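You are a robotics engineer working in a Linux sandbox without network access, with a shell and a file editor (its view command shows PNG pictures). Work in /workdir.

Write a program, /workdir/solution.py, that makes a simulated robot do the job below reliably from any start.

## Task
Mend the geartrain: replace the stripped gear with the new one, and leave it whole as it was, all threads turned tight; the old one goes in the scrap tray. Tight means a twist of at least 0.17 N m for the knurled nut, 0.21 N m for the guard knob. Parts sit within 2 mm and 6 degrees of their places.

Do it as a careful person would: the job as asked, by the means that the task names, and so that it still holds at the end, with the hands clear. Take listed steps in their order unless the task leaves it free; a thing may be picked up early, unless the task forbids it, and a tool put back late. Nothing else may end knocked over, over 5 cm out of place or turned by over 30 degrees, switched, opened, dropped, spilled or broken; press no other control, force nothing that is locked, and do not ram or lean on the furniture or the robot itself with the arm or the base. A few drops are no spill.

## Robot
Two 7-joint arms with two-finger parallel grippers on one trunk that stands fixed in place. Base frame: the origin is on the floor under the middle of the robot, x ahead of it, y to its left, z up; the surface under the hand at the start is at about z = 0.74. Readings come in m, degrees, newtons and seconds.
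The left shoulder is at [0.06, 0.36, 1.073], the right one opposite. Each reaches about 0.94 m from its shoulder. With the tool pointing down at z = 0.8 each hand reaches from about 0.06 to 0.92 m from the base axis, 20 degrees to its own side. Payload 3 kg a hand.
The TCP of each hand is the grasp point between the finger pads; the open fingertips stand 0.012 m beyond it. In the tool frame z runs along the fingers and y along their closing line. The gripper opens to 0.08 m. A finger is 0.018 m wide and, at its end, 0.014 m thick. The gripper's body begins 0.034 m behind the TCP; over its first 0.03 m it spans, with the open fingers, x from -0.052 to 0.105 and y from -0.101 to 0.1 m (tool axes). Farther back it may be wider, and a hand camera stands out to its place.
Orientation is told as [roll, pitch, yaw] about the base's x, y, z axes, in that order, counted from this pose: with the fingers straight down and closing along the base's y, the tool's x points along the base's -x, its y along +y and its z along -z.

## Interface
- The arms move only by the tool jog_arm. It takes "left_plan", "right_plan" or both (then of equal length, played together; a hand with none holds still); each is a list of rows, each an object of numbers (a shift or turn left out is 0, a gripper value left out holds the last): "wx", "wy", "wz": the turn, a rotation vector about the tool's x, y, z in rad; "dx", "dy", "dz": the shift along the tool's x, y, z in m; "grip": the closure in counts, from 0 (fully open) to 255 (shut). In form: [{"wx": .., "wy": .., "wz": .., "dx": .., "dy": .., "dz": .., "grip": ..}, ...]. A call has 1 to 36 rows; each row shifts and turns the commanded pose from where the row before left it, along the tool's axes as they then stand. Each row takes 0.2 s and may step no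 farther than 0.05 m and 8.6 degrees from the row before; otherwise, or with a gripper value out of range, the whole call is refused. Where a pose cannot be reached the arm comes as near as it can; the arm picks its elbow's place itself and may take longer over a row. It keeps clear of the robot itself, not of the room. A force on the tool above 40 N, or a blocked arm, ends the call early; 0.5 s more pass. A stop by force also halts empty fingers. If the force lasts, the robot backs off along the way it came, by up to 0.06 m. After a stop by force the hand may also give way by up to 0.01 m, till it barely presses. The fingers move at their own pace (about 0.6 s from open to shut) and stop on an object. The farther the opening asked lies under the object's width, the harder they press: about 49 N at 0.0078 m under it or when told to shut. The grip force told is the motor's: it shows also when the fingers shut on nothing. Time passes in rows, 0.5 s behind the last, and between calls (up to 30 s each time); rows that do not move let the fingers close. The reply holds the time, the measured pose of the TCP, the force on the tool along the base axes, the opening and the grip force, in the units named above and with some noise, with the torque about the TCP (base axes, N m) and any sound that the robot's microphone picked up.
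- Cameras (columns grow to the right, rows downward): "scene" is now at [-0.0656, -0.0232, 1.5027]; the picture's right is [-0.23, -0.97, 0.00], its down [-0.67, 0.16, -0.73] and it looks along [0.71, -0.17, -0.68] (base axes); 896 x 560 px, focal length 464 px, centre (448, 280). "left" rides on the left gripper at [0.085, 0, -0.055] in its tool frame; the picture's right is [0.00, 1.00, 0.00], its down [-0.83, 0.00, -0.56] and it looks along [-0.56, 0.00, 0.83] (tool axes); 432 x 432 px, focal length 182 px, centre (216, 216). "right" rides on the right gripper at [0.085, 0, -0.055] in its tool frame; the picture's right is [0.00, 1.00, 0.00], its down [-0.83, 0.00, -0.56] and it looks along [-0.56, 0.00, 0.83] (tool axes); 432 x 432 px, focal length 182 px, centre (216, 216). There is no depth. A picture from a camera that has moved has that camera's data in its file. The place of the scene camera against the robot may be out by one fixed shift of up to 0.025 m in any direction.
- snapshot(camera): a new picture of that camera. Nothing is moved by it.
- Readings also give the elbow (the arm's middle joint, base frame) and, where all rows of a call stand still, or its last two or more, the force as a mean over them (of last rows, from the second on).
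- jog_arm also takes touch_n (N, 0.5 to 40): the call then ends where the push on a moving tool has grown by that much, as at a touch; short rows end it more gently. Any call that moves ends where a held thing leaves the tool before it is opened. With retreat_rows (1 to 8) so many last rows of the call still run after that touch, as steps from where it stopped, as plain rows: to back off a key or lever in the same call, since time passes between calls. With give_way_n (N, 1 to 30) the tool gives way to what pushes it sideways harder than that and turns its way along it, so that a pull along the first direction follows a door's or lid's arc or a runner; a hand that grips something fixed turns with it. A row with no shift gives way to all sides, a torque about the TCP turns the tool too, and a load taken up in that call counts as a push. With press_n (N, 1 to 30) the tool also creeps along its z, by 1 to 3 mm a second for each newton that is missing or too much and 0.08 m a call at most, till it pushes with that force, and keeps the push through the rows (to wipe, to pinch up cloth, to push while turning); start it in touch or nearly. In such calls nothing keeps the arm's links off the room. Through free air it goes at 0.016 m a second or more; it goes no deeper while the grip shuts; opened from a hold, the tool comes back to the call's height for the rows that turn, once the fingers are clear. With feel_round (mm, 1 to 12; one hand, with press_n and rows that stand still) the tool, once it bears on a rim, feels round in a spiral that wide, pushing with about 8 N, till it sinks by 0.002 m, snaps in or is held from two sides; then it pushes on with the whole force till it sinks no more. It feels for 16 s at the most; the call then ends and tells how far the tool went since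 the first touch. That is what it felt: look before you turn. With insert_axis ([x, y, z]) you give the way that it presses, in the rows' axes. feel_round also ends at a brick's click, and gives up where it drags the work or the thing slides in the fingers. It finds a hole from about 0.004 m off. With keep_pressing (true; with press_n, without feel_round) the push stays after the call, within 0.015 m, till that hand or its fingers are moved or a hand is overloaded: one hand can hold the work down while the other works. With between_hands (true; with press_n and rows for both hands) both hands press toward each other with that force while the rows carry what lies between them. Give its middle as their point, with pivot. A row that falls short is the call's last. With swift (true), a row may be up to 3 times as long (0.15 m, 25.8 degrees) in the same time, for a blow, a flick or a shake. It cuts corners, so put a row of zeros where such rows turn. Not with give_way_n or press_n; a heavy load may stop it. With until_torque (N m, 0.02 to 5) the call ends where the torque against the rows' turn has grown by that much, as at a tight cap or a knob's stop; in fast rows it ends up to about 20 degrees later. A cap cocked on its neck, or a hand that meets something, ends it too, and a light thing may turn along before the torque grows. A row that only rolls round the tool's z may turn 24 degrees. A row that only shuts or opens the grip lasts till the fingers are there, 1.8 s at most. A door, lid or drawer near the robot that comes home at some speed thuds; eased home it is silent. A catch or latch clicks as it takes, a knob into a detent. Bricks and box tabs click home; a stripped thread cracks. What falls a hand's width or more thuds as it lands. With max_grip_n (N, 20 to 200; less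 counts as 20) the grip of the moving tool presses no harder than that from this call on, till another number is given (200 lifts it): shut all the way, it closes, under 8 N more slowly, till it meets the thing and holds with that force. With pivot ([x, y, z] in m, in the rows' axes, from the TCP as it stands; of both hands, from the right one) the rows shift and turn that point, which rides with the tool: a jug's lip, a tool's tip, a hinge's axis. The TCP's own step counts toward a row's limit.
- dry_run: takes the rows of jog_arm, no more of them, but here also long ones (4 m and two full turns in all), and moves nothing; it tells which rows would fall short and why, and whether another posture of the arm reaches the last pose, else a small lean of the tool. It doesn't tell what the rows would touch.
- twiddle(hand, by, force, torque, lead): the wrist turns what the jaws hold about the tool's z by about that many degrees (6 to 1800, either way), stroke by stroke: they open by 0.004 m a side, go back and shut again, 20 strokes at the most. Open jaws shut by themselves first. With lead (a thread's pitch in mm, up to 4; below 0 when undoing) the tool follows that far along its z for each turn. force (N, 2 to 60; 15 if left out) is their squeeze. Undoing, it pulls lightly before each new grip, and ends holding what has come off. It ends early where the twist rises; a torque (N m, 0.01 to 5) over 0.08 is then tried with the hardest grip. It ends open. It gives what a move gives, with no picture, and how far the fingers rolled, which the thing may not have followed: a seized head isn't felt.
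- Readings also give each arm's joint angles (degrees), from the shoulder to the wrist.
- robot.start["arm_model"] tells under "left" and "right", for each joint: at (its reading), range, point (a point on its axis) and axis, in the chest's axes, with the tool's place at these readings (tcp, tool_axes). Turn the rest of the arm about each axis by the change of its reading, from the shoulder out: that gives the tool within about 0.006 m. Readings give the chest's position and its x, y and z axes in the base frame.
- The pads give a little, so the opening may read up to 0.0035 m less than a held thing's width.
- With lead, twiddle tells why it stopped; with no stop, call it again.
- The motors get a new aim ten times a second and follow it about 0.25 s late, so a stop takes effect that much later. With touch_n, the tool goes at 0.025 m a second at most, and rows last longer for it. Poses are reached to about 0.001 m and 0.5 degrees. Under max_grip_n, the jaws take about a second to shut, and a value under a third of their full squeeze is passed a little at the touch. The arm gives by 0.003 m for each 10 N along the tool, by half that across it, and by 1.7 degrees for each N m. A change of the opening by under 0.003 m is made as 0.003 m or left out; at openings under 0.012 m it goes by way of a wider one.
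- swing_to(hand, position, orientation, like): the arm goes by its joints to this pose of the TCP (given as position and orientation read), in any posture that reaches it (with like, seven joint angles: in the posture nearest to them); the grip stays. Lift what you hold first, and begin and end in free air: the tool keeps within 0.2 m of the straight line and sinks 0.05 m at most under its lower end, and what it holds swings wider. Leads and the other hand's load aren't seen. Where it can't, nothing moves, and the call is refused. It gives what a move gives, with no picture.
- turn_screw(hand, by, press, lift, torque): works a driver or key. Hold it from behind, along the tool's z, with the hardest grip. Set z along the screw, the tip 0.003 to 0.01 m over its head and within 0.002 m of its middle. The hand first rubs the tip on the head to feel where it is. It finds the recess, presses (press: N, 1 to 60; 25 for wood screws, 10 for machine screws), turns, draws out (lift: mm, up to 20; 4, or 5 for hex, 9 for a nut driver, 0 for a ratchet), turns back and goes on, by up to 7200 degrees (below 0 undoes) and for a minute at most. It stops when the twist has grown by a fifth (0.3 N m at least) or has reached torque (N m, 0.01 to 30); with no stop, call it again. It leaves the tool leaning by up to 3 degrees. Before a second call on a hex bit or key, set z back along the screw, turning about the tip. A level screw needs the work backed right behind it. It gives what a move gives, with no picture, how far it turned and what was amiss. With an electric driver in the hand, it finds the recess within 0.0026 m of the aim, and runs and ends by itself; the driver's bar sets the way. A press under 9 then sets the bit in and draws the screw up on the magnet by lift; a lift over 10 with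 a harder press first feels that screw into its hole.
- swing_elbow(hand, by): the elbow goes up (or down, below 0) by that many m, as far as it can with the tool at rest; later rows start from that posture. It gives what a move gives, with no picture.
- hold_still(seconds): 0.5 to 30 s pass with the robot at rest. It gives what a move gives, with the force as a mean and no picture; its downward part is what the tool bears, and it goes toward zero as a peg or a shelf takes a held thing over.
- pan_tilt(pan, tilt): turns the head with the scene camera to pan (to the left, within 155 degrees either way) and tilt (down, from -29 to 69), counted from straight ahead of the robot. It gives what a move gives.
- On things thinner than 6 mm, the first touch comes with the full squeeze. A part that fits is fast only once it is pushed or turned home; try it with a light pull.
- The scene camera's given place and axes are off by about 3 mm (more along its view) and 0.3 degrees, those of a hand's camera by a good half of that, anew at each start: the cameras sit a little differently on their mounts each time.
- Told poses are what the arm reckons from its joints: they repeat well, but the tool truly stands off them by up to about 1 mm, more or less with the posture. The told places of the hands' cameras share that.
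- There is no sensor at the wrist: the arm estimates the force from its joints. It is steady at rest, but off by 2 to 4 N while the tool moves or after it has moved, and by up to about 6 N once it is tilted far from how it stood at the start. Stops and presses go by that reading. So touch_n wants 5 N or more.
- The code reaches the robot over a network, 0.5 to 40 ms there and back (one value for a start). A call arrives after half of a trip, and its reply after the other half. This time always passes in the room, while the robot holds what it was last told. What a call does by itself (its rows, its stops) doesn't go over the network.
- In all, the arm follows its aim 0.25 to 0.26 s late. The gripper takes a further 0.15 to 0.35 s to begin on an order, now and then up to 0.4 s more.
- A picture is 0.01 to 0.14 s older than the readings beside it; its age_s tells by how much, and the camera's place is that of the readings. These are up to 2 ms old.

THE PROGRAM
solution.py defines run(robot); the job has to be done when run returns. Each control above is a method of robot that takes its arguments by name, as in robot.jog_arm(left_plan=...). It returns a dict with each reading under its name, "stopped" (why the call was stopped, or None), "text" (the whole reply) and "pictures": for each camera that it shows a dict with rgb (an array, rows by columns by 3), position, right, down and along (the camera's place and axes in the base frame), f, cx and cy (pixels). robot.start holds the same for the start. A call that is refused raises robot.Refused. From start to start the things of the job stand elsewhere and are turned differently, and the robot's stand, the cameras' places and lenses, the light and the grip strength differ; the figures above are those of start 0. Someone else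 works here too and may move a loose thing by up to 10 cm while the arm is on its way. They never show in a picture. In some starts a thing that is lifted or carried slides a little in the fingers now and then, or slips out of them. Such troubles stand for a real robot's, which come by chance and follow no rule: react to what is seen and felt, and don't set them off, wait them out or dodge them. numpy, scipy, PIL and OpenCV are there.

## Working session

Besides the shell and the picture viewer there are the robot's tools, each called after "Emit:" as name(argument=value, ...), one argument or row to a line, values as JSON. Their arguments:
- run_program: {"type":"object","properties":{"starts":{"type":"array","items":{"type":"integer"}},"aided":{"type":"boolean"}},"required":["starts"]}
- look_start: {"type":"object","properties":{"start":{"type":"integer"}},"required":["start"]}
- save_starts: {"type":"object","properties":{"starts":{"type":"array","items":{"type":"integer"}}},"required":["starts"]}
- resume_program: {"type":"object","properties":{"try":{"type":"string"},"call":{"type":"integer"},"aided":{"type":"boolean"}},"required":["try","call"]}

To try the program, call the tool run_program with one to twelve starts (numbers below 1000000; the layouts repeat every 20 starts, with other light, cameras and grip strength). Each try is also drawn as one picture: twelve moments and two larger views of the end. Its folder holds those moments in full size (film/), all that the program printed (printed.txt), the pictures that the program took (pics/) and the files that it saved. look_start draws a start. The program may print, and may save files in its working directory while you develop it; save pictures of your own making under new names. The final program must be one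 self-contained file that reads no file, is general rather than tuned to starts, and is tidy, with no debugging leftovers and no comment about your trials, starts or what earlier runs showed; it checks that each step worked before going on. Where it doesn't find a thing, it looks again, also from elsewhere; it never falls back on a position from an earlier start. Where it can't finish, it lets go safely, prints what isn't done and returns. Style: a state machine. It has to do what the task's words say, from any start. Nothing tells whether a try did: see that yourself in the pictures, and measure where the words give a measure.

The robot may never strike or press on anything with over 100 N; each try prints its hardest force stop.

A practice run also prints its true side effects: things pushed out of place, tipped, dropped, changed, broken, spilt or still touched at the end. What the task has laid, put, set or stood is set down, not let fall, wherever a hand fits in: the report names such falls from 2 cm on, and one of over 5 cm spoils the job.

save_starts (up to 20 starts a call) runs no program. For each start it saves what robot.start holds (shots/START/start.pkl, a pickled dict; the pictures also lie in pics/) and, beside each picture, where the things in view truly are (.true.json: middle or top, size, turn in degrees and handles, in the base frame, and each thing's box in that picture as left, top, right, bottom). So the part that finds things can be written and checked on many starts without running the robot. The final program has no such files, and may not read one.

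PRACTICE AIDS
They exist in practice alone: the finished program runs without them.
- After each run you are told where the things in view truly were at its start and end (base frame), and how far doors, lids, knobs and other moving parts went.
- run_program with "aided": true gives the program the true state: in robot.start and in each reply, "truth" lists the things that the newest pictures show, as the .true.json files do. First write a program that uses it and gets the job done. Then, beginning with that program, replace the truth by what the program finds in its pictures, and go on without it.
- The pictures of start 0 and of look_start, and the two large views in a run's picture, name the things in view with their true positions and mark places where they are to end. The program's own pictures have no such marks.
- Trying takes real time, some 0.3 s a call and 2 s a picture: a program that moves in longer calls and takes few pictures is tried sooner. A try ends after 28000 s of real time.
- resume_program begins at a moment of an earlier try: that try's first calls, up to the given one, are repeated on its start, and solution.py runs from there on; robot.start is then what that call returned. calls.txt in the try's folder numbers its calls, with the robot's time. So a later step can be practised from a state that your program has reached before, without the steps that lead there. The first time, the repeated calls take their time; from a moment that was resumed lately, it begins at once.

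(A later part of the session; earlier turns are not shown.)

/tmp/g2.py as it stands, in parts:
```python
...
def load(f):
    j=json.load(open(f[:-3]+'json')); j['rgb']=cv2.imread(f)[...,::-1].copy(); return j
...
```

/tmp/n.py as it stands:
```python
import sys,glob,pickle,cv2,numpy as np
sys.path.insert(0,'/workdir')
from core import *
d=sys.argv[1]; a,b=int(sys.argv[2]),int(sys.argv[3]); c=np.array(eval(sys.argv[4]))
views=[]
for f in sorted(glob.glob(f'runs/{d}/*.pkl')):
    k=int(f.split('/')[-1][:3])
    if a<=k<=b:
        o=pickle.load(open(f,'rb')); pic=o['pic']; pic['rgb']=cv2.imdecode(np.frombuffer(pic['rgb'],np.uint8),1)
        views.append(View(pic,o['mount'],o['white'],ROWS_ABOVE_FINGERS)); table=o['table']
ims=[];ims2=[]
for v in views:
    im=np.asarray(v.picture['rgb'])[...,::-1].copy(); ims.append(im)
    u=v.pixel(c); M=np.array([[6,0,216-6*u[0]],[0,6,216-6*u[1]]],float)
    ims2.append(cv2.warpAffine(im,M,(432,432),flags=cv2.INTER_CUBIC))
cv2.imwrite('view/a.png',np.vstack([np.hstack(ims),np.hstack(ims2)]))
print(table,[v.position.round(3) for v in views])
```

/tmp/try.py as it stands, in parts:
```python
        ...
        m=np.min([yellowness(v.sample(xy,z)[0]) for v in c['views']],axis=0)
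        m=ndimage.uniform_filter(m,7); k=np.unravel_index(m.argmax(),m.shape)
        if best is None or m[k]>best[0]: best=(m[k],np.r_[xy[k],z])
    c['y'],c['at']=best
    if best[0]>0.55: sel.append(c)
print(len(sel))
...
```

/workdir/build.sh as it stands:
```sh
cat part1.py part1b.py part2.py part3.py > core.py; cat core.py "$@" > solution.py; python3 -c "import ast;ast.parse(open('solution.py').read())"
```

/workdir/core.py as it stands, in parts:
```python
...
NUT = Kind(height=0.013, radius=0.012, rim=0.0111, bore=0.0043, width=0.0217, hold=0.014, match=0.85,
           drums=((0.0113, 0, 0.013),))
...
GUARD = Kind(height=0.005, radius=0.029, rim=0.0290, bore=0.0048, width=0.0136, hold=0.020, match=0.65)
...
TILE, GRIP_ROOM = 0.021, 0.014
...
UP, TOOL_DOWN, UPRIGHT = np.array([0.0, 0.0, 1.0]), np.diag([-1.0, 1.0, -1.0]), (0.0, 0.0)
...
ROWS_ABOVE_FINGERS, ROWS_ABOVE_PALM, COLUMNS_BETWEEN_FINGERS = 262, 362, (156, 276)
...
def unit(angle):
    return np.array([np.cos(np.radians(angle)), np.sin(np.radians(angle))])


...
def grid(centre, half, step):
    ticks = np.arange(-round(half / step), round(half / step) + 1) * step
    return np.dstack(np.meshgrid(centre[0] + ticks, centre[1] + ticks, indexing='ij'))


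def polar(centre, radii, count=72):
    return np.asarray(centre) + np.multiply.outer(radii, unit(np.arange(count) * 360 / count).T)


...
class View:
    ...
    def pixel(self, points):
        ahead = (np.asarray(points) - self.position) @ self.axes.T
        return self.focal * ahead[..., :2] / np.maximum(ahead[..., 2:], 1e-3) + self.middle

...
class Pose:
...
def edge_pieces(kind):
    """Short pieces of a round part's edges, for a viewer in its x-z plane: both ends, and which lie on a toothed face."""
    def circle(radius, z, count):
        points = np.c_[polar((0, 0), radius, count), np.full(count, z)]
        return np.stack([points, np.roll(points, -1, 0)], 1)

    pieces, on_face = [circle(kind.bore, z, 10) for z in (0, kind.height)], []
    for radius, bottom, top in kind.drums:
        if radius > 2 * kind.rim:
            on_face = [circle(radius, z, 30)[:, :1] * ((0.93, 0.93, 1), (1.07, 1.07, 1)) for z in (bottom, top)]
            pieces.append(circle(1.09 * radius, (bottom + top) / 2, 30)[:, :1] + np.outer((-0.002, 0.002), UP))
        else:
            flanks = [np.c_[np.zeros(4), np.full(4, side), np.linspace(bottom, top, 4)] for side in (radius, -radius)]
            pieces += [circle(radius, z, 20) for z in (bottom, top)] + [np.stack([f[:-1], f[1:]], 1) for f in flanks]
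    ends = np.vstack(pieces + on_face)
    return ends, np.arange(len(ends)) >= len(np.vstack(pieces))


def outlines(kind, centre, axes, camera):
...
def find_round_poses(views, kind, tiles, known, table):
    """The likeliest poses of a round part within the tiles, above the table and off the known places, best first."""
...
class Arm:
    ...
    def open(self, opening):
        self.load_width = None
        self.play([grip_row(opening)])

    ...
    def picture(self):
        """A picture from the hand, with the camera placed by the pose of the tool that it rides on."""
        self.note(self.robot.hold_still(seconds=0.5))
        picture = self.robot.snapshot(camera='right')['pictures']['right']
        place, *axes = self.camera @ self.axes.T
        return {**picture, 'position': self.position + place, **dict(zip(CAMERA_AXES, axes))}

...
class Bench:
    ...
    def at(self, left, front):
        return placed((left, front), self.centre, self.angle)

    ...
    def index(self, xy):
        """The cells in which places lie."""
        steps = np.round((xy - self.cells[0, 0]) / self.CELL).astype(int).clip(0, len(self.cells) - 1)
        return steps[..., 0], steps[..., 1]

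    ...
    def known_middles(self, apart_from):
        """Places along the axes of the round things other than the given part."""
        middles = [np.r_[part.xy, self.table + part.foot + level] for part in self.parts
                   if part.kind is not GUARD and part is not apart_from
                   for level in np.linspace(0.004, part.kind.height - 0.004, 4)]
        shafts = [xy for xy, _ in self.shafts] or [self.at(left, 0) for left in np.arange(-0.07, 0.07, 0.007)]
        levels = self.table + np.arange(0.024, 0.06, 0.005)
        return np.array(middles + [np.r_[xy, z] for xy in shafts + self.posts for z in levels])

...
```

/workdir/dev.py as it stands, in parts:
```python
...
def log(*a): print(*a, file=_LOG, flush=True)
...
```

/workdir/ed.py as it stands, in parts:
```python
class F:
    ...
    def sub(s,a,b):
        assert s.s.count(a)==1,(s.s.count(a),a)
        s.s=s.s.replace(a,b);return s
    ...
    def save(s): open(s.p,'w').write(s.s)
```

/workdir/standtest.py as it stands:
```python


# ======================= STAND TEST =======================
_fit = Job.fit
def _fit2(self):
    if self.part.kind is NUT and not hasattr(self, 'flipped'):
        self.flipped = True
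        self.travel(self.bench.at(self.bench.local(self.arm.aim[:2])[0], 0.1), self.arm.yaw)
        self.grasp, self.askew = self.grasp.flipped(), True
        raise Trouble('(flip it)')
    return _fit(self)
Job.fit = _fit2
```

View /workdir/view/a.png

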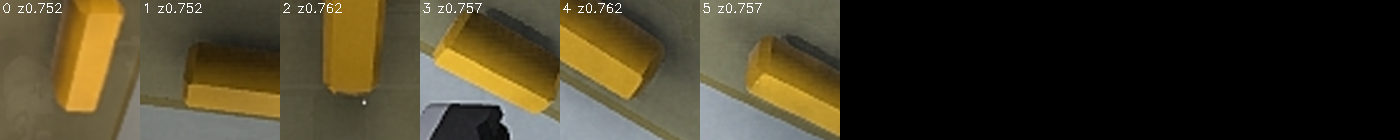

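```bash
cd /workdir; sed -i 's/if best\[0\]>0.55/if 0.27<best[0]<0.55/; s/uniform_filter(m,7)/uniform_filter(m,5)/; s/if 0.27<best\[0\]<0.55/if 0.27<best[0]/' /tmp/try.py; export OMP_NUM_THREADS=1; python3 /tmp/try.py; grep -n "def sample" -A12 part1.py
```

```text
93
257:    def sample(self, xy, z):
258-        """Colours at a 2-D array of places on the level z, and which of them the picture shows."""
259-        rgb = np.asarray(self.picture['rgb'], np.float32)
260-        pixels = self.pixel(np.dstack([xy, np.full(xy.shape[:2], z)])).astype(np.float32)
261-        seen = ((pixels >= 1) & (pixels < (rgb.shape[1] - 2, self.rows - 2))).all(-1)
262-        colours = cv2.remap(rgb, pixels.clip(-10, 2000), None, cv2.INTER_CUBIC, borderMode=cv2.BORDER_REPLICATE)
263-        return (colours.clip(0, 255) / self.white).astype(np.float32), seen
264-
265-    def colour(self, centre, radii, z):
266-        return np.median(self.sample(polar(centre, np.array(radii)), z)[0].reshape(-1, 3), axis=0)
267-
268-
269-def redness(rgb):
```

View /workdir/view/a.png

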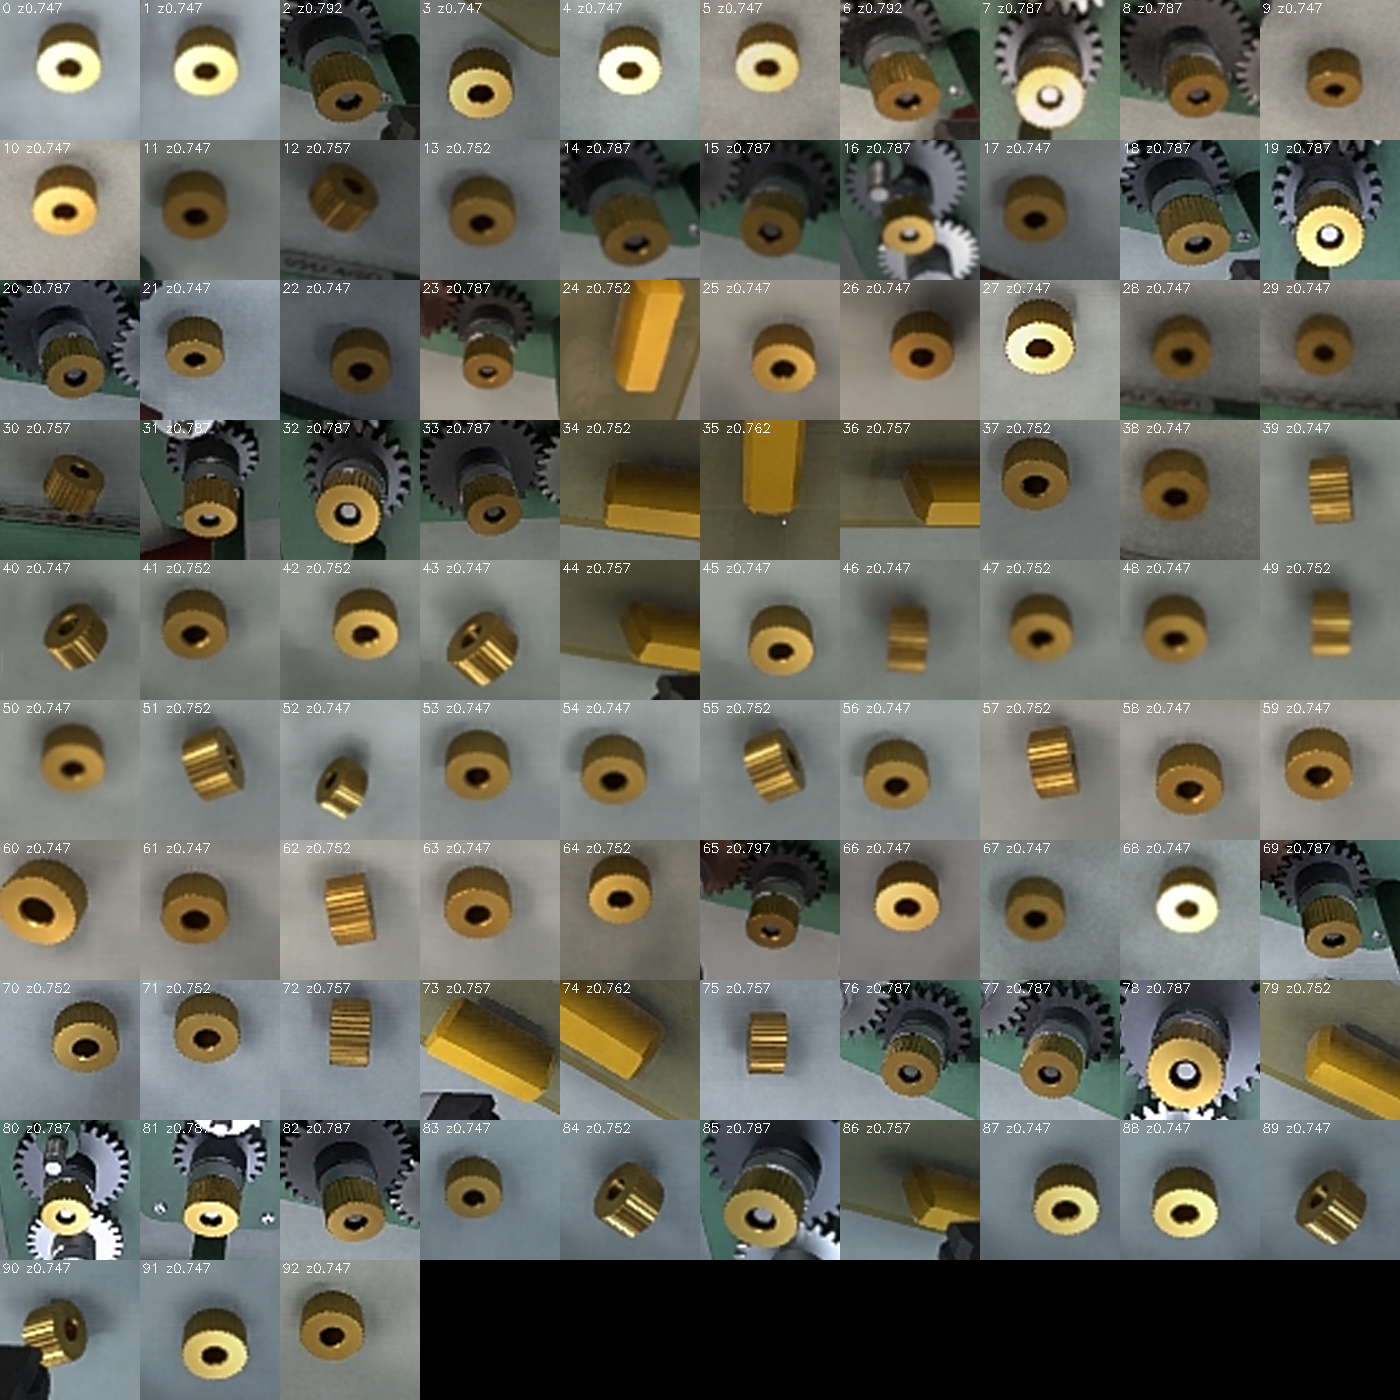

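```bash
cd /workdir; cat > /tmp/var.py <<'E'
import sys,pickle,cv2,numpy as np
sys.path.insert(0,'/workdir')
import core
from core import *
sel=pickle.load(open('/tmp/nutsel.pkl','rb'))
ly=[12,30,39,40,43,46,49,51,52,55,57,62,72,75,84,89,90]; up=[0,4,9,11,13,22,27,28,38,47,60,68,70,83]; hd=[24,34,35,36,44,73,74,79,86]; mt=[2,7,14,23,33,80]
base_pieces=core.edge_pieces; base_field=core.edge_field
def knurled(n):
    def f(kind):
        ends,face=base_pieces(kind)
        r,b,t=kind.drums[0]
        p=np.c_[polar((0,0),r,n),np.full(n,(b+t)/2)][:,None]+np.outer((-0.003,0.003),UP)
        return np.vstack([ends,p]),np.r_[face,np.zeros(n,bool)]
    return f
def chroma(lum,eps):
    def f(view,spread):
        rgb=cv2.resize(np.asarray(view.picture['rgb'],np.float32),None,fx=2,fy=2,interpolation=cv2.INTER_CUBIC)
        L=np.log(rgb.clip(0)+15); L=L-(1-lum)*L.mean(-1,keepdims=True)
        gy,gx=np.gradient(cv2.GaussianBlur(L,(0,0),1.0),0.5,axis=(0,1))
        field=((gx+1j*gy)**2).sum(-1)/((gx**2+gy**2).sum(-1)+eps)
        left,right=COLUMNS_BETWEEN_FINGERS
        field[2*ROWS_ABOVE_PALM:]=field[2*ROWS_ABOVE_FINGERS:,:2*left]=field[2*ROWS_ABOVE_FINGERS:,2*right:]=0
        return (ndimage.gaussian_filter(field.real,spread)+1j*ndimage.gaussian_filter(field.imag,spread)).astype(np.complex64)
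    return f
V={'base':(base_pieces,base_field),'kn16':(knurled(16),base_field),'kn32':(knurled(32),base_field),'chr0':(base_pieces,chroma(0,0.002)),'chr.15':(base_pieces,chroma(0.15,0.002)),'chr.3':(base_pieces,chroma(0.3,0.002)),'kn16c.3':(knurled(16),chroma(0.3,0.002))}
for name in sys.argv[1:]:
    core.edge_pieces,core.edge_field=V[name]
    print(name)
    for label,ids in (('lying',ly),('upright',up),('handle',hd)):
        out=[]
        for i in ids:
            c=sel[i]; at=c['at']
            tiles=np.array([np.r_[xy,z] for xy in grid(at[:2]+0.004,TILE,TILE).reshape(-1,2) for z in (0.752,0.773)])
            p=find_round_poses(c['views'],NUT,tiles,np.zeros((1,3)),c['table'])
            out.append('%.2f/%d'%(p[0].score,90-abs(90-p[0].tilt)) if p else '-')
        print(' ',label,' '.join(out),flush=True)
E
export OMP_NUM_THREADS=1; (timeout 500 python3 /tmp/var.py base kn16 kn32 > /tmp/v1.txt & timeout 500 python3 /tmp/var.py chr0 chr.15 chr.3 > /tmp/v2.txt; wait); cat /tmp/v1.txt /tmp/v2.txt
```

```text
base
  lying 0.89/88 0.80/89 0.80/88 0.83/86 0.77/86 0.83/89 0.81/88 0.78/87 0.74/87 0.84/89 0.79/89 0.83/87 0.69/86 0.81/88 0.76/88 0.76/88 0.78/88
  upright 1.05/1 1.03/3 1.01/2 1.05/2 1.03/1 1.05/1 0.99/0 1.00/1 1.01/2 1.03/1 0.93/0 1.03/4 1.00/1 1.01/3
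  handle 0.69/82 0.55/85 0.58/88 0.54/83 0.47/89 0.46/40 0.45/79 0.50/54 0.47/88
kn16
  lying 0.90/88 0.83/89 0.84/89 0.85/85 0.83/89 0.84/88 0.82/89 0.84/88 0.78/87 0.87/88 0.85/88 0.84/89 0.73/86 0.84/88 0.79/86 0.80/88 0.77/89
  upright 0.92/0 0.92/4 0.88/2 0.93/2 0.92/2 0.93/2 0.87/1 0.89/4 0.91/1 0.92/2 0.82/2 0.92/2 0.91/1 0.92/5
  handle 0.76/82 0.43/83 0.50/88 0.45/85 0.40/84 0.36/88 0.44/88 0.39/87 0.38/85
kn32
  lying 0.89/89 0.83/89 0.87/89 0.88/85 0.87/86 0.85/89 0.84/89 0.87/87 0.80/85 0.89/89 0.88/87 0.86/86 0.75/88 0.84/87 0.83/86 0.82/88 0.78/88
  upright 0.84/0 0.84/3 0.79/3 0.84/2 0.83/2 0.86/2 0.81/1 0.81/4 0.83/1 0.84/2 0.76/2 0.84/1 0.83/2 0.86/1
  handle 0.81/82 0.45/89 0.46/89 0.46/89 0.42/89 0.41/87 0.50/89 0.47/83 0.39/86
chr0
  lying 0.74/88 0.80/89 0.80/89 0.83/87 0.74/88 0.84/87 0.80/89 0.74/89 0.69/89 0.76/87 0.80/88 0.81/88 0.78/87 0.78/87 0.75/86 0.74/89 0.78/88
  upright 0.83/1 0.84/4 0.83/4 0.80/4 0.81/1 0.84/1 0.86/1 0.76/1 0.80/1 0.81/1 0.80/2 0.82/3 0.85/6 0.89/2
  handle 0.50/85 0.57/83 0.56/88 0.53/81 0.49/85 0.49/88 0.44/79 0.50/54 0.43/84
chr.15
  lying 0.79/87 0.83/89 0.81/89 0.84/87 0.76/88 0.85/87 0.81/89 0.76/87 0.72/89 0.80/89 0.81/88 0.82/88 0.79/87 0.82/88 0.77/86 0.77/89 0.80/88
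  upright 0.94/1 0.93/3 0.90/1 0.91/1 0.91/1 0.95/1 0.94/1 0.87/2 0.90/1 0.90/1 0.86/2 0.92/3 0.94/1 0.96/3
  handle 0.52/80 0.58/83 0.57/87 0.53/82 0.49/85 0.49/88 0.44/79 0.51/54 0.44/89
chr.3
  lying 0.84/88 0.85/89 0.82/88 0.85/86 0.78/89 0.86/87 0.82/88 0.78/88 0.74/87 0.82/88 0.81/88 0.84/88 0.78/87 0.84/88 0.78/86 0.78/88 0.81/88
  upright 1.00/1 0.98/2 0.96/3 0.99/1 0.97/1 1.01/1 0.98/1 0.95/1 0.97/1 0.97/1 0.89/0 0.98/1 0.98/1 1.00/2
  handle 0.54/80 0.57/84 0.58/88 0.54/82 0.49/85 0.48/88 0.44/77 0.51/54 0.44/84
```

```bash
cd /workdir; python3 - <<'E'
s=open('/tmp/var.py').read()
s=s[:s.index('for name in sys.argv')]+'''
for name in sys.argv[1:]:
    core.edge_pieces,core.edge_field=V[name]
    rng=np.random.default_rng(1); out=[]
    for i in [30,43,51,52,57,62,72,75,84,89]:
        c=sel[i]; at=c['at']; sc=[]
        for k in range(12 if i in (72,) else 5):
            off=rng.uniform(-TILE/2,TILE/2,2)
            tiles=np.array([np.r_[xy,z] for xy in grid(at[:2]+off,2*TILE,TILE).reshape(-1,2) for z in (0.752,0.773)])
            p=find_round_poses(c['views'],NUT,tiles,np.zeros((1,3)),c['table'])
            sc.append(p[0].score if p else 0)
        out.append('%d:%.2f-%.2f(%d)'%(i,min(sc),max(sc),sum(s<max(sc)-0.08 for s in sc)))
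    print(name,' '.join(out),flush=True)
'''
open('/tmp/var2.py','w').write(s)
E
export OMP_NUM_THREADS=1; (timeout 560 python3 /tmp/var2.py base kn16 kn16c.3 > /tmp/v1.txt & timeout 560 python3 /tmp/var2.py chr.3 chr.15 kn32 > /tmp/v2.txt; wait); cat /tmp/v1.txt /tmp/v2.txt; grep -n "^def grid" -A6 part1.py; grep -n "^def cube" -A6 part1.py; grep -n "^def sphere" -A8 part1.py
```

```text
base 30:0.80-0.81(0) 43:0.77-0.78(0) 51:0.77-0.78(0) 52:0.74-0.74(0) 57:0.80-0.81(0) 62:0.83-0.84(0) 72:0.45-0.71(6) 75:0.53-0.81(3) 84:0.75-0.77(0) 89:0.76-0.77(0)
kn16 30:0.82-0.83(0) 43:0.83-0.84(0) 51:0.83-0.84(0) 52:0.77-0.78(0) 57:0.84-0.85(0) 62:0.84-0.86(0) 72:0.73-0.74(0) 75:0.83-0.84(0) 84:0.79-0.80(0) 89:0.80-0.81(0)
kn16c.3 30:0.85-0.86(0) 43:0.82-0.83(0) 51:0.82-0.82(0) 52:0.75-0.76(0) 57:0.83-0.84(0) 62:0.84-0.85(0) 72:0.78-0.79(0) 75:0.85-0.85(0) 84:0.79-0.80(0) 89:0.80-0.81(0)
chr.3 30:0.85-0.86(0) 43:0.77-0.78(0) 51:0.78-0.78(0) 52:0.73-0.74(0) 57:0.81-0.82(0) 62:0.84-0.85(0) 72:0.77-0.78(0) 75:0.82-0.83(0) 84:0.77-0.78(0) 89:0.77-0.78(0)
chr.15 30:0.83-0.85(0) 43:0.76-0.77(0) 51:0.76-0.77(0) 52:0.72-0.73(0) 57:0.80-0.81(0) 62:0.83-0.83(0) 72:0.78-0.80(0) 75:0.81-0.82(0) 84:0.76-0.77(0) 89:0.76-0.77(0)
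kn32 30:0.84-0.85(0) 43:0.87-0.88(0) 51:0.87-0.88(0) 52:0.80-0.81(0) 57:0.87-0.88(0) 62:0.85-0.86(0) 72:0.74-0.75(0) 75:0.84-0.85(0) 84:0.83-0.84(0) 89:0.83-0.83(0)
106:def grid(centre, half, step):
107-    ticks = np.arange(-round(half / step), round(half / step) + 1) * step
108-    return np.dstack(np.meshgrid(centre[0] + ticks, centre[1] + ticks, indexing='ij'))
109-
110-
111-def polar(centre, radii, count=72):
112-    return np.asarray(centre) + np.multiply.outer(radii, unit(np.arange(count) * 360 / count).T)
115:def cube(half, step):
116-    ticks = np.arange(-round(half / step), round(half / step) + 1) * step
117-    return np.stack(np.meshgrid(ticks, ticks, ticks), -1).reshape(-1, 3)
118-
119-
120-def sphere(count):
121-    """Directions spread evenly, from straight up to straight down."""
120:def sphere(count):
121-    """Directions spread evenly, from straight up to straight down."""
122-    z = 1 - (2 * np.arange(count) + 1) / count
123-    return np.c_[np.sqrt(1 - z ** 2)[:, None] * unit(137.508 * np.arange(count)).T, z]
124-
125-
126-def normalised(vectors):
127-    return vectors / np.linalg.norm(vectors, axis=-1, keepdims=True)
128-
```

```bash
cd /workdir; grep -n "HANDLE" part1.py part2.py | head; grep -n "^def placed" -A4 part*.py; python3 - <<'E'
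from ed import F
F('part1b.py').sub('''            pieces += [circle(radius, z, 20) for z in (bottom, top)] + [np.stack([f[:-1], f[1:]], 1) for f in flanks]
''','''            pieces += [circle(radius, z, 20) for z in (bottom, top)] + [np.stack([f[:-1], f[1:]], 1) for f in flanks]
    if kind is NUT:
        knurl = circle(kind.drums[0][0], kind.height / 2, 16)[:, :1] + np.outer((-0.003, 0.003), UP)
        pieces.append(knurl)
''').save()
F('part2.py').sub('''        """Places along the axes of the round things other than the given part."""
''','''        """Places along the axes of the round things other than the given part, and along the guard's handle."""
''').sub('''        shafts = [xy for xy, _ in self.shafts] or''','''        middles += [np.r_[part.xy + along * unit(part.angle), self.table + part.foot + level] for part in self.parts
                    if part.kind is GUARD for along in np.linspace(-0.015, 0.015, 6) for level in (0.009, 0.015)]
        shafts = [xy for xy, _ in self.shafts] or''').save()
E
sh build.sh dev.py standtest.py; cat > /tmp/chk.py <<'E'
import sys,pickle,numpy as np
sys.path.insert(0,'/workdir')
from core import *
sel=pickle.load(open('/tmp/nutsel.pkl','rb'))
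for i in (72,75,0,24):
    c=sel[i]; tiles=np.array([np.r_[xy,z] for xy in grid(c['at'][:2],2*TILE,TILE).reshape(-1,2) for z in (0.752,0.773)])
    p=find_round_poses(c['views'],NUT,tiles,np.zeros((1,3)),c['table']); print(i,c['run'],p[0].centre.round(4),round(p[0].tilt),round(p[0].score,2))
E
export OMP_NUM_THREADS=1; python3 /tmp/chk.py; python3 /tmp/n.py 020_start214 0 0 "[0,0,0]" 2>/dev/null
```

```text
part1.py:46:GUARD_HALF, HANDLE_HALF, HANDLE_TOP = (0.113, 0.0287), (0.021, 0.008), 0.027
part1.py:218:        faces = [slab((0, 0), 0, half, z) for half, z in ((GUARD_HALF, 0), (GUARD_HALF, GUARD.height), (HANDLE_HALF, HANDLE_TOP))]
part2.py:189:                              slab(self.xy, self.angle, HANDLE_HALF, foot + HANDLE_TOP)])
part1.py:101:def placed(local, centre, angle):
part1.py-102-    """Points of a frame that stands at `centre`, turned by `angle`."""
part1.py-103-    return np.asarray(centre) + np.asarray(local) @ np.array([unit(angle), unit(angle + 90)])
part1.py-104-
part1.py-105-
72 049_start1 [0.4826 0.2244 0.7524] 92 0.74
75 049_start1 [0.4833 0.2245 0.7528] 88 0.84
0 017_start47 [0.6344 0.0344 0.7464] 1 0.92
24 019_start215 [ 0.5908 -0.1137  0.7524] 91 0.87
```

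```bash
cd /workdir; cat > /tmp/v24.py <<'E'
import sys,pickle,numpy as np,cv2
sys.path.insert(0,'/workdir')
from core import *
sel=pickle.load(open('/tmp/nutsel.pkl','rb')); c=sel[24]
ims=[]
for v in c['views']:
    u=v.pixel(np.array([0.5908,-0.1137,0.7524])); M=np.array([[2,0,120-2*u[0]],[0,2,120-2*u[1]]],float)
    ims.append(cv2.warpAffine(np.asarray(v.picture['rgb'])[...,::-1].copy(),M,(240,240),flags=cv2.INTER_CUBIC))
cv2.imwrite('view/a.png',np.hstack(ims))
E
python3 /tmp/v24.py
```

```text
(no output)
```

View /workdir/view/a.png

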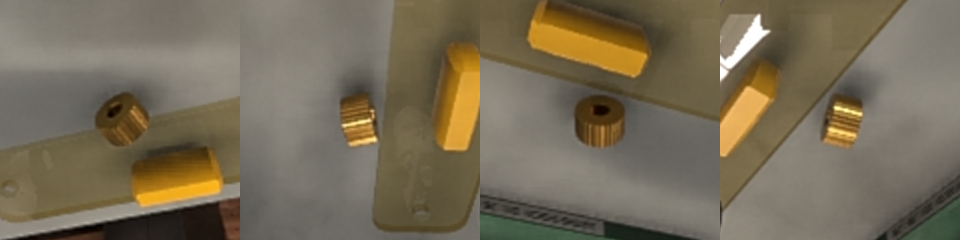

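Emit:
run_program(
  starts=[1,6,8,17],
)

```text
start 1: the program ran to its end; ended at 1771 s after 1070 calls; force stops 0; side effects: none; picture: runs/050_start1/film.png
truly, at the start (base frame, m): small gear middle [0.615, 0.024, 0.771], turned -90.0 degrees; thrust collar middle [0.615, 0.024, 0.786], turned -90.0 degrees; new gear middle [0.619, -0.242, 0.751], turned -174.0 degrees; thrust collar middle [0.615, -0.022, 0.786], turned -90.0 degrees; large gear middle [0.615, -0.076, 0.771], turned -90.0 degrees; thrust collar middle [0.615, -0.076, 0.786], turned -90.0 degrees; gear guard middle [0.615, -0.03, 0.828], turned -90.0 degrees; knurled nut middle [0.615, 0.024, 0.797], turned -90.0 degrees; knurled nut middle [0.615, -0.022, 0.797], turned -90.0 degrees; knurled nut middle [0.615, -0.076, 0.797], turned -90.0 degrees; guard knob middle [0.615, 0.066, 0.829], turned -90.0 degrees; guard knob middle [0.615, -0.126, 0.829], turned -90.0 degrees; stripped gear middle [0.615, -0.022, 0.771], turned -90.0 degrees; scrap tray top [0.62, 0.23, 0.744], turned -90.0 degrees; scrap tray middle [0.62, 0.23, 0.754], turned -90.0 degrees; gear leaflet middle [0.815, 0.288, 0.873], turned -94.0 degrees
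truly, at the end (base frame, m): small gear middle [0.615, 0.024, 0.771], turned -90.0 degrees; thrust collar middle [0.615, 0.024, 0.786], turned -90.0 degrees; new gear middle [0.615, -0.022, 0.771], turned -159.0 degrees; thrust collar middle [0.615, -0.022, 0.786], turned -89.0 degrees; large gear middle [0.615, -0.076, 0.771], turned -90.0 degrees; thrust collar middle [0.615, -0.076, 0.786], turned -90.0 degrees; gear guard middle [0.615, -0.031, 0.828], turned -90.0 degrees; knurled nut middle [0.615, 0.024, 0.797], turned -90.0 degrees; knurled nut middle [0.615, -0.022, 0.797], turned -108.0 degrees; knurled nut middle [0.615, -0.076, 0.797], turned -90.0 degrees; guard knob middle [0.615, 0.066, 0.829], turned -77.0 degrees; guard knob middle [0.615, -0.126, 0.829], turned -73.0 degrees; stripped gear middle [0.617, 0.23, 0.755], turned -135.0 degrees; scrap tray top [0.62, 0.23, 0.744], turned -90.0 degrees; scrap tray middle [0.62, 0.23, 0.754], turned -90.0 degrees
Fit the nut: (flip it).
Fit the nut: it slides over its thread, so it has to be turned over.
The geartrain is mended and the stripped gear is in the scrap tray.

start 6: the program ran to its end; ended at 1267 s after 754 calls; force stops 0; side effects: none; picture: runs/050_start6/film.png
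truly, at the start (base frame, m): small gear middle [0.665, -0.126, 0.771], turned -90.0 degrees; thrust collar middle [0.665, -0.126, 0.786], turned -90.0 degrees; new gear middle [0.569, -0.229, 0.751], turned 17.0 degrees; thrust collar middle [0.665, -0.172, 0.786], turned -90.0 degrees; large gear middle [0.665, -0.226, 0.771], turned -90.0 degrees; thrust collar middle [0.665, -0.226, 0.786], turned -90.0 degrees; gear guard middle [0.665, -0.18, 0.828], turned -90.0 degrees; knurled nut middle [0.665, -0.126, 0.797], turned -90.0 degrees; knurled nut middle [0.665, -0.172, 0.797], turned -90.0 degrees; knurled nut middle [0.665, -0.226, 0.797], turned -90.0 degrees; guard knob middle [0.665, -0.084, 0.829], turned -90.0 degrees; guard knob middle [0.665, -0.276, 0.829], turned -90.0 degrees; stripped gear middle [0.665, -0.172, 0.771], turned -90.0 degrees; scrap tray top [0.67, 0.08, 0.744], turned -90.0 degrees; scrap tray middle [0.67, 0.08, 0.754], turned -90.0 degrees
truly, at the end (base frame, m): small gear middle [0.665, -0.126, 0.771], turned -90.0 degrees; thrust collar middle [0.665, -0.126, 0.786], turned -90.0 degrees; new gear middle [0.665, -0.172, 0.771], turned 62.0 degrees; thrust collar middle [0.665, -0.171, 0.786], turned -91.0 degrees; large gear middle [0.665, -0.226, 0.771], turned -90.0 degrees; thrust collar middle [0.665, -0.226, 0.786], turned -90.0 degrees; gear guard middle [0.665, -0.18, 0.828], turned -90.0 degrees; knurled nut middle [0.665, -0.126, 0.797], turned -90.0 degrees; knurled nut middle [0.665, -0.172, 0.797], turned -101.0 degrees; knurled nut middle [0.665, -0.226, 0.797], turned -90.0 degrees; guard knob middle [0.665, -0.084, 0.829], turned -79.0 degrees; guard knob middle [0.665, -0.276, 0.829], turned -70.0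 degrees; stripped gear middle [0.667, 0.08, 0.755], turned -135.0 degrees; scrap tray top [0.67, 0.08, 0.744], turned -90.0 degrees; scrap tray middle [0.67, 0.08, 0.754], turned -90.0 degrees; fuse cover middle [0.62, 0.545, 0.776], turned -90.0 degrees
Fit the nut: (flip it).
Fit the nut: it slides over its thread, so it has to be turned over.
The geartrain is mended and the stripped gear is in the scrap tray.

start 8: the program ran to its end; ended at 1323 s after 791 calls; force stops 0; side effects: none; picture: runs/050_start8/film.png
truly, at the start (base frame, m): small gear middle [0.715, -0.076, 0.771], turned -90.0 degrees; new gear middle [0.669, -0.311, 0.751], turned -36.0 degrees; large gear middle [0.715, -0.176, 0.771], turned -90.0 degrees; gear guard middle [0.715, -0.13, 0.828], turned -90.0 degrees; knurled nut middle [0.715, -0.076, 0.797], turned -90.0 degrees; knurled nut middle [0.715, -0.122, 0.797], turned -90.0 degrees; knurled nut middle [0.715, -0.176, 0.797], turned -90.0 degrees; guard knob middle [0.715, -0.034, 0.829], turned -90.0 degrees; guard knob middle [0.715, -0.226, 0.829], turned -90.0 degrees; stripped gear middle [0.715, -0.122, 0.771], turned -90.0 degrees; scrap tray top [0.72, 0.13, 0.744], turned -90.0 degrees; scrap tray middle [0.72, 0.13, 0.754], turned -90.0 degrees
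truly, at the end (base frame, m): small gear middle [0.715, -0.076, 0.771], turned -90.0 degrees; thrust collar middle [0.715, -0.076, 0.786], turned -90.0 degrees; new gear middle [0.715, -0.122, 0.771], turned 7.0 degrees; thrust collar middle [0.715, -0.122, 0.786], turned -86.0 degrees; large gear middle [0.715, -0.176, 0.771], turned -90.0 degrees; thrust collar middle [0.715, -0.176, 0.786], turned -90.0 degrees; gear guard middle [0.714, -0.13, 0.828], turned -90.0 degrees; knurled nut middle [0.715, -0.076, 0.797], turned -90.0 degrees; knurled nut middle [0.715, -0.122, 0.797], turned 11.0 degrees; knurled nut middle [0.715, -0.176, 0.797], turned -90.0 degrees; guard knob middle [0.715, -0.034, 0.829], turned -80.0 degrees; guard knob middle [0.715, -0.226, 0.829], turned -77.0 degrees; stripped gear middle [0.716, 0.128, 0.755], turned -139.0 degrees; scrap tray top [0.72, 0.13, 0.744], turned -90.0 degrees; scrap tray middle [0.72, 0.13, 0.754], turned -90.0 degrees
Park the nut: it slipped out of the fingers.
Fit the nut: (flip it).
Pick the nut: it is not where it was.
The geartrain is mended and the stripped gear is in the scrap tray.

start 17: the program ran to its end; ended at 1330 s after 777 calls; force stops 0; side effects: none; picture: runs/050_start17/film.png
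truly, at the start (base frame, m): small gear middle [0.715, -0.076, 0.771], turned -90.0 degrees; thrust collar middle [0.715, -0.076, 0.786], turned -90.0 degrees; new gear middle [0.757, -0.347, 0.751], turned -52.0 degrees; thrust collar middle [0.715, -0.122, 0.786], turned -90.0 degrees; large gear middle [0.715, -0.176, 0.771], turned -90.0 degrees; thrust collar middle [0.715, -0.176, 0.786], turned -90.0 degrees; gear guard middle [0.715, -0.13, 0.828], turned -90.0 degrees; knurled nut middle [0.715, -0.076, 0.797], turned -90.0 degrees; knurled nut middle [0.715, -0.122, 0.797], turned -90.0 degrees; knurled nut middle [0.715, -0.176, 0.797], turned -90.0 degrees; guard knob middle [0.715, -0.034, 0.829], turned -90.0 degrees; guard knob middle [0.715, -0.226, 0.829], turned -90.0 degrees; stripped gear middle [0.715, -0.122, 0.771], turned -90.0 degrees; scrap tray top [0.72, 0.13, 0.744], turned -90.0 degrees; scrap tray middle [0.72, 0.13, 0.754], turned -90.0 degrees; gear leaflet middle [0.914, 0.191, 0.873], turned -88.0 degrees
truly, at the end (base frame, m): small gear middle [0.715, -0.076, 0.771], turned -90.0 degrees; thrust collar middle [0.715, -0.076, 0.786], turned -90.0 degrees; new gear middle [0.715, -0.122, 0.771], turned -7.0 degrees; thrust collar middle [0.715, -0.122, 0.786], turned -90.0 degrees; large gear middle [0.715, -0.176, 0.771], turned -90.0 degrees; thrust collar middle [0.715, -0.176, 0.786], turned -90.0 degrees; gear guard middle [0.715, -0.129, 0.828], turned -90.0 degrees; knurled nut middle [0.715, -0.076, 0.797], turned -90.0 degrees; knurled nut middle [0.715, -0.122, 0.797], turned -56.0 degrees; knurled nut middle [0.715, -0.176, 0.797], turned -90.0 degrees; guard knob middle [0.715, -0.034, 0.829], turned -72.0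 degrees; guard knob middle [0.715, -0.226, 0.829], turned -76.0 degrees; stripped gear middle [0.718, 0.129, 0.755], turned -135.0 degrees; scrap tray top [0.72, 0.13, 0.744], turned -90.0 degrees; scrap tray middle [0.72, 0.13, 0.754], turned -90.0 degrees
Fit the nut: (flip it).
Fit the nut: it slides over its thread, so it has to be turned over.
Pick the left knob: it is not where it was.
The geartrain is mended and the stripped gear is in the scrap tray.
```

```bash
cd /workdir; sh build.sh; mkdir -p bak8; cp part*.py solution.py bak8/; md5sum solution.py; wc -l solution.py; grep -n "open(\|pickle\|truth\|DEV\|TEST\|savez\|imwrite" solution.py | grep -v "arm.open\|def open\|self.open"; python3 -m pyflakes solution.py 2>&1 | head; diff bak7/solution.py solution.py; awk 'length>130' solution.py | wc -l; grep -n "#" solution.py | cut -c1-170
```

```text
b59250932879711d9ccc0fb33e01b97f  solution.py
1823 solution.py
python3.13: No module named pyflakes
467a468,470
>     if kind is NUT:
>         knurl = circle(kind.drums[0][0], kind.height / 2, 16)[:, :1] + np.outer((-0.003, 0.003), UP)
>         pieces.append(knurl)
940c943
<         """Places along the axes of the round things other than the given part."""
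---
>         """Places along the axes of the round things other than the given part, and along the guard's handle."""
943a947,948
>         middles += [np.r_[part.xy + along * unit(part.angle), self.table + part.foot + level] for part in self.parts
>                     if part.kind is GUARD for along in np.linspace(-0.015, 0.015, 6) for level in (0.009, 0.015)]
1545a1551
>         self.travel(spot, yaw)
0
44:# The geartrain. Heights count from the table.
53:# Parts are carried along a lane in front of the geartrain, and parked in a row in front of that.
54:# Tall things stand behind the back line.
57:# A lost part is looked for in cubes of the size TILE, and taken with the fingers GRIP_ROOM wider than it is.
60:# The robot.
83:# ---------------------------------------------------------------------------------------------- geometry
234:# ------------------------------------------------------------------------------------------------ vision
416:# ------------------------------------------------------------------------------- parts in any attitude
641:# --------------------------------------------------------------------------------------------------- arm
796:# ------------------------------------------------------------------------------------------------- bench
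1081:# ----------------------------------------------------------------------------------------- state machine
1110:TIGHT_TORQUE = {NUT: 0.27, KNOB: 0.33}  # N m: what counts as tight, and a margin for the arm's estimate
1163:    # -- looking and moving
1302:    # -- holding a part
1347:    # -- states
```

Emit:
run_program(
  starts=[448,449,450,451],
)

```text
start 448: the program ran to its end; ended at 1153 s after 688 calls; force stops 0; side effects: none; picture: runs/051_start448/film.png
truly, at the start (base frame, m): small gear middle [0.715, -0.076, 0.771], turned -90.0 degrees; new gear middle [0.669, -0.311, 0.751], turned -36.0 degrees; thrust collar middle [0.715, -0.122, 0.786], turned -90.0 degrees; large gear middle [0.715, -0.176, 0.771], turned -90.0 degrees; thrust collar middle [0.715, -0.176, 0.786], turned -90.0 degrees; gear guard middle [0.715, -0.13, 0.828], turned -90.0 degrees; knurled nut middle [0.715, -0.076, 0.797], turned -90.0 degrees; knurled nut middle [0.715, -0.122, 0.797], turned -90.0 degrees; knurled nut middle [0.715, -0.176, 0.797], turned -90.0 degrees; guard knob middle [0.715, -0.034, 0.829], turned -90.0 degrees; guard knob middle [0.715, -0.226, 0.829], turned -90.0 degrees; stripped gear middle [0.715, -0.122, 0.771], turned -90.0 degrees; scrap tray top [0.72, 0.13, 0.744], turned -90.0 degrees; scrap tray middle [0.72, 0.13, 0.754], turned -90.0 degrees; gear leaflet middle [0.96, 0.149, 0.873], turned -95.0 degrees
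truly, at the end (base frame, m): small gear middle [0.715, -0.076, 0.771], turned -90.0 degrees; thrust collar middle [0.715, -0.076, 0.786], turned -90.0 degrees; new gear middle [0.715, -0.122, 0.771], turned 6.0 degrees; thrust collar middle [0.715, -0.122, 0.786], turned -93.0 degrees; large gear middle [0.715, -0.176, 0.771], turned -90.0 degrees; thrust collar middle [0.715, -0.176, 0.786], turned -90.0 degrees; gear guard middle [0.715, -0.13, 0.828], turned -90.0 degrees; knurled nut middle [0.715, -0.076, 0.797], turned -90.0 degrees; knurled nut middle [0.715, -0.122, 0.797], turned -64.0 degrees; knurled nut middle [0.715, -0.176, 0.797], turned -90.0 degrees; guard knob middle [0.715, -0.034, 0.829], turned -101.0 degrees; guard knob middle [0.715, -0.226, 0.829], turned -75.0 degrees; stripped gear middle [0.719, 0.128, 0.755], turned 11.0 degrees; scrap tray top [0.72, 0.13, 0.744], turned -90.0 degrees; scrap tray middle [0.72, 0.13, 0.754], turned -90.0 degrees
Park the left knob: something lies where it was to be set down.
Scrap the stripped gear: it slipped out of the fingers.
Fit the collar: it slid in the fingers.
Fit the left knob: it slipped out of the fingers.
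Fit the left knob: it slid in the fingers.
The geartrain is mended and the stripped gear is in the scrap tray.

start 449: the program ran to its end; ended at 918 s after 520 calls; force stops 0; side effects: none; picture: runs/051_start449/film.png
truly, at the start (base frame, m): small gear middle [0.715, -0.076, 0.771], turned -90.0 degrees; thrust collar middle [0.715, -0.076, 0.786], turned -90.0 degrees; new gear middle [0.794, -0.277, 0.751], turned 60.0 degrees; thrust collar middle [0.715, -0.122, 0.786], turned -90.0 degrees; large gear middle [0.715, -0.176, 0.771], turned -90.0 degrees; thrust collar middle [0.715, -0.176, 0.786], turned -90.0 degrees; gear guard middle [0.715, -0.13, 0.828], turned -90.0 degrees; knurled nut middle [0.715, -0.076, 0.797], turned -90.0 degrees; knurled nut middle [0.715, -0.122, 0.797], turned -90.0 degrees; knurled nut middle [0.715, -0.176, 0.797], turned -90.0 degrees; guard knob middle [0.715, -0.034, 0.829], turned -90.0 degrees; guard knob middle [0.715, -0.226, 0.829], turned -90.0 degrees; stripped gear middle [0.715, -0.122, 0.771], turned -90.0 degrees; scrap tray top [0.72, 0.13, 0.744], turned -90.0 degrees; scrap tray middle [0.72, 0.13, 0.754], turned -90.0 degrees
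truly, at the end (base frame, m): small gear middle [0.715, -0.076, 0.771], turned -90.0 degrees; thrust collar middle [0.715, -0.076, 0.786], turned -90.0 degrees; new gear middle [0.715, -0.122, 0.771], turned 117.0 degrees; thrust collar middle [0.715, -0.121, 0.786], turned -90.0 degrees; large gear middle [0.715, -0.176, 0.771], turned -90.0 degrees; thrust collar middle [0.715, -0.176, 0.786], turned -90.0 degrees; gear guard middle [0.715, -0.131, 0.828], turned -90.0 degrees; knurled nut middle [0.715, -0.076, 0.797], turned -90.0 degrees; knurled nut middle [0.715, -0.122, 0.797], turned -62.0 degrees; knurled nut middle [0.715, -0.176, 0.797], turned -90.0 degrees; guard knob middle [0.715, -0.034, 0.829], turned -82.0 degrees; guard knob middle [0.715, -0.226, 0.829], turned -70.0 degrees; stripped gear middle [0.716, 0.127, 0.755], turned -135.0 degrees; scrap tray top [0.72, 0.13, 0.744], turned -90.0 degrees; scrap tray middle [0.72, 0.13, 0.754], turned -90.0 degrees
The geartrain is mended and the stripped gear is in the scrap tray.

start 450: the program ran to its end; ended at 915 s after 532 calls; force stops 0; side effects: none; picture: runs/051_start450/film.png
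truly, at the start (base frame, m): small gear middle [0.665, -0.026, 0.771], turned -90.0 degrees; thrust collar middle [0.665, -0.026, 0.786], turned -90.0 degrees; new gear middle [0.682, -0.419, 0.751], turned 48.0 degrees; thrust collar middle [0.665, -0.072, 0.786], turned -90.0 degrees; large gear middle [0.665, -0.126, 0.771], turned -90.0 degrees; thrust collar middle [0.665, -0.126, 0.786], turned -90.0 degrees; gear guard middle [0.665, -0.08, 0.828], turned -90.0 degrees; knurled nut middle [0.665, -0.026, 0.797], turned -90.0 degrees; knurled nut middle [0.665, -0.072, 0.797], turned -90.0 degrees; knurled nut middle [0.665, -0.126, 0.797], turned -90.0 degrees; guard knob middle [0.665, 0.016, 0.829], turned -90.0 degrees; guard knob middle [0.665, -0.176, 0.829], turned -90.0 degrees; stripped gear middle [0.665, -0.072, 0.771], turned -90.0 degrees; scrap tray top [0.632, 0.104, 0.744], turned -1.0 degrees; scrap tray middle [0.632, 0.104, 0.754], turned -1.0 degrees; gear leaflet middle [0.853, 0.242, 0.873], turned -80.0 degrees
truly, at the end (base frame, m): small gear middle [0.665, -0.026, 0.771], turned -90.0 degrees; thrust collar middle [0.665, -0.026, 0.786], turned -90.0 degrees; new gear middle [0.665, -0.072, 0.771], turned 104.0 degrees; thrust collar middle [0.665, -0.072, 0.786], turned -90.0 degrees; large gear middle [0.665, -0.126, 0.771], turned -90.0 degrees; thrust collar middle [0.665, -0.126, 0.786], turned -90.0 degrees; gear guard middle [0.666, -0.08, 0.828], turned -90.0 degrees; knurled nut middle [0.665, -0.026, 0.797], turned -90.0 degrees; knurled nut middle [0.665, -0.072, 0.797], turned -62.0 degrees; knurled nut middle [0.665, -0.126, 0.797], turned -90.0 degrees; guard knob middle [0.665, 0.016, 0.829], turned -75.0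 degrees; guard knob middle [0.665, -0.176, 0.829], turned -69.0 degrees; stripped gear middle [0.632, 0.103, 0.755], turned -70.0 degrees; scrap tray top [0.632, 0.104, 0.744], turned -1.0 degrees; scrap tray middle [0.632, 0.104, 0.754], turned -1.0 degrees
The geartrain is mended and the stripped gear is in the scrap tray.

start 451: the program ran to its end; ended at 920 s after 524 calls; force stops 0; side effects: none; picture: runs/051_start451/film.png
truly, at the start (base frame, m): small gear middle [0.665, -0.026, 0.771], turned -90.0 degrees; thrust collar middle [0.665, -0.026, 0.786], turned -90.0 degrees; new gear middle [0.746, -0.276, 0.751], turned -142.0 degrees; thrust collar middle [0.665, -0.072, 0.786], turned -90.0 degrees; large gear middle [0.665, -0.126, 0.771], turned -90.0 degrees; thrust collar middle [0.665, -0.126, 0.786], turned -90.0 degrees; gear guard middle [0.665, -0.08, 0.828], turned -90.0 degrees; knurled nut middle [0.665, -0.026, 0.797], turned -90.0 degrees; knurled nut middle [0.665, -0.072, 0.797], turned -90.0 degrees; knurled nut middle [0.665, -0.126, 0.797], turned -90.0 degrees; guard knob middle [0.665, 0.016, 0.829], turned -90.0 degrees; guard knob middle [0.665, -0.176, 0.829], turned -90.0 degrees; stripped gear middle [0.665, -0.072, 0.771], turned -90.0 degrees; scrap tray top [0.696, 0.105, 0.744], turned -172.0 degrees; scrap tray middle [0.696, 0.105, 0.754], turned -172.0 degrees; gear leaflet middle [0.948, 0.161, 0.873], turned -77.0 degrees
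truly, at the end (base frame, m): small gear middle [0.665, -0.026, 0.771], turned -90.0 degrees; thrust collar middle [0.665, -0.026, 0.786], turned -90.0 degrees; new gear middle [0.665, -0.072, 0.771], turned -104.0 degrees; thrust collar middle [0.666, -0.072, 0.786], turned -90.0 degrees; large gear middle [0.665, -0.126, 0.771], turned -90.0 degrees; thrust collar middle [0.665, -0.126, 0.786], turned -90.0 degrees; gear guard middle [0.665, -0.08, 0.828], turned -90.0 degrees; knurled nut middle [0.665, -0.026, 0.797], turned -90.0 degrees; knurled nut middle [0.665, -0.072, 0.797], turned -57.0 degrees; knurled nut middle [0.665, -0.126, 0.797], turned -90.0 degrees; guard knob middle [0.665, 0.016, 0.829], turned -72.0 degrees; guard knob middle [0.665, -0.176, 0.829], turned -74.0 degrees; stripped gear middle [0.696, 0.103, 0.755], turned -45.0 degrees; scrap tray top [0.696, 0.105, 0.744], turned -172.0 degrees; scrap tray middle [0.696, 0.105, 0.754], turned -172.0 degrees
The geartrain is mended and the stripped gear is in the scrap tray.
```

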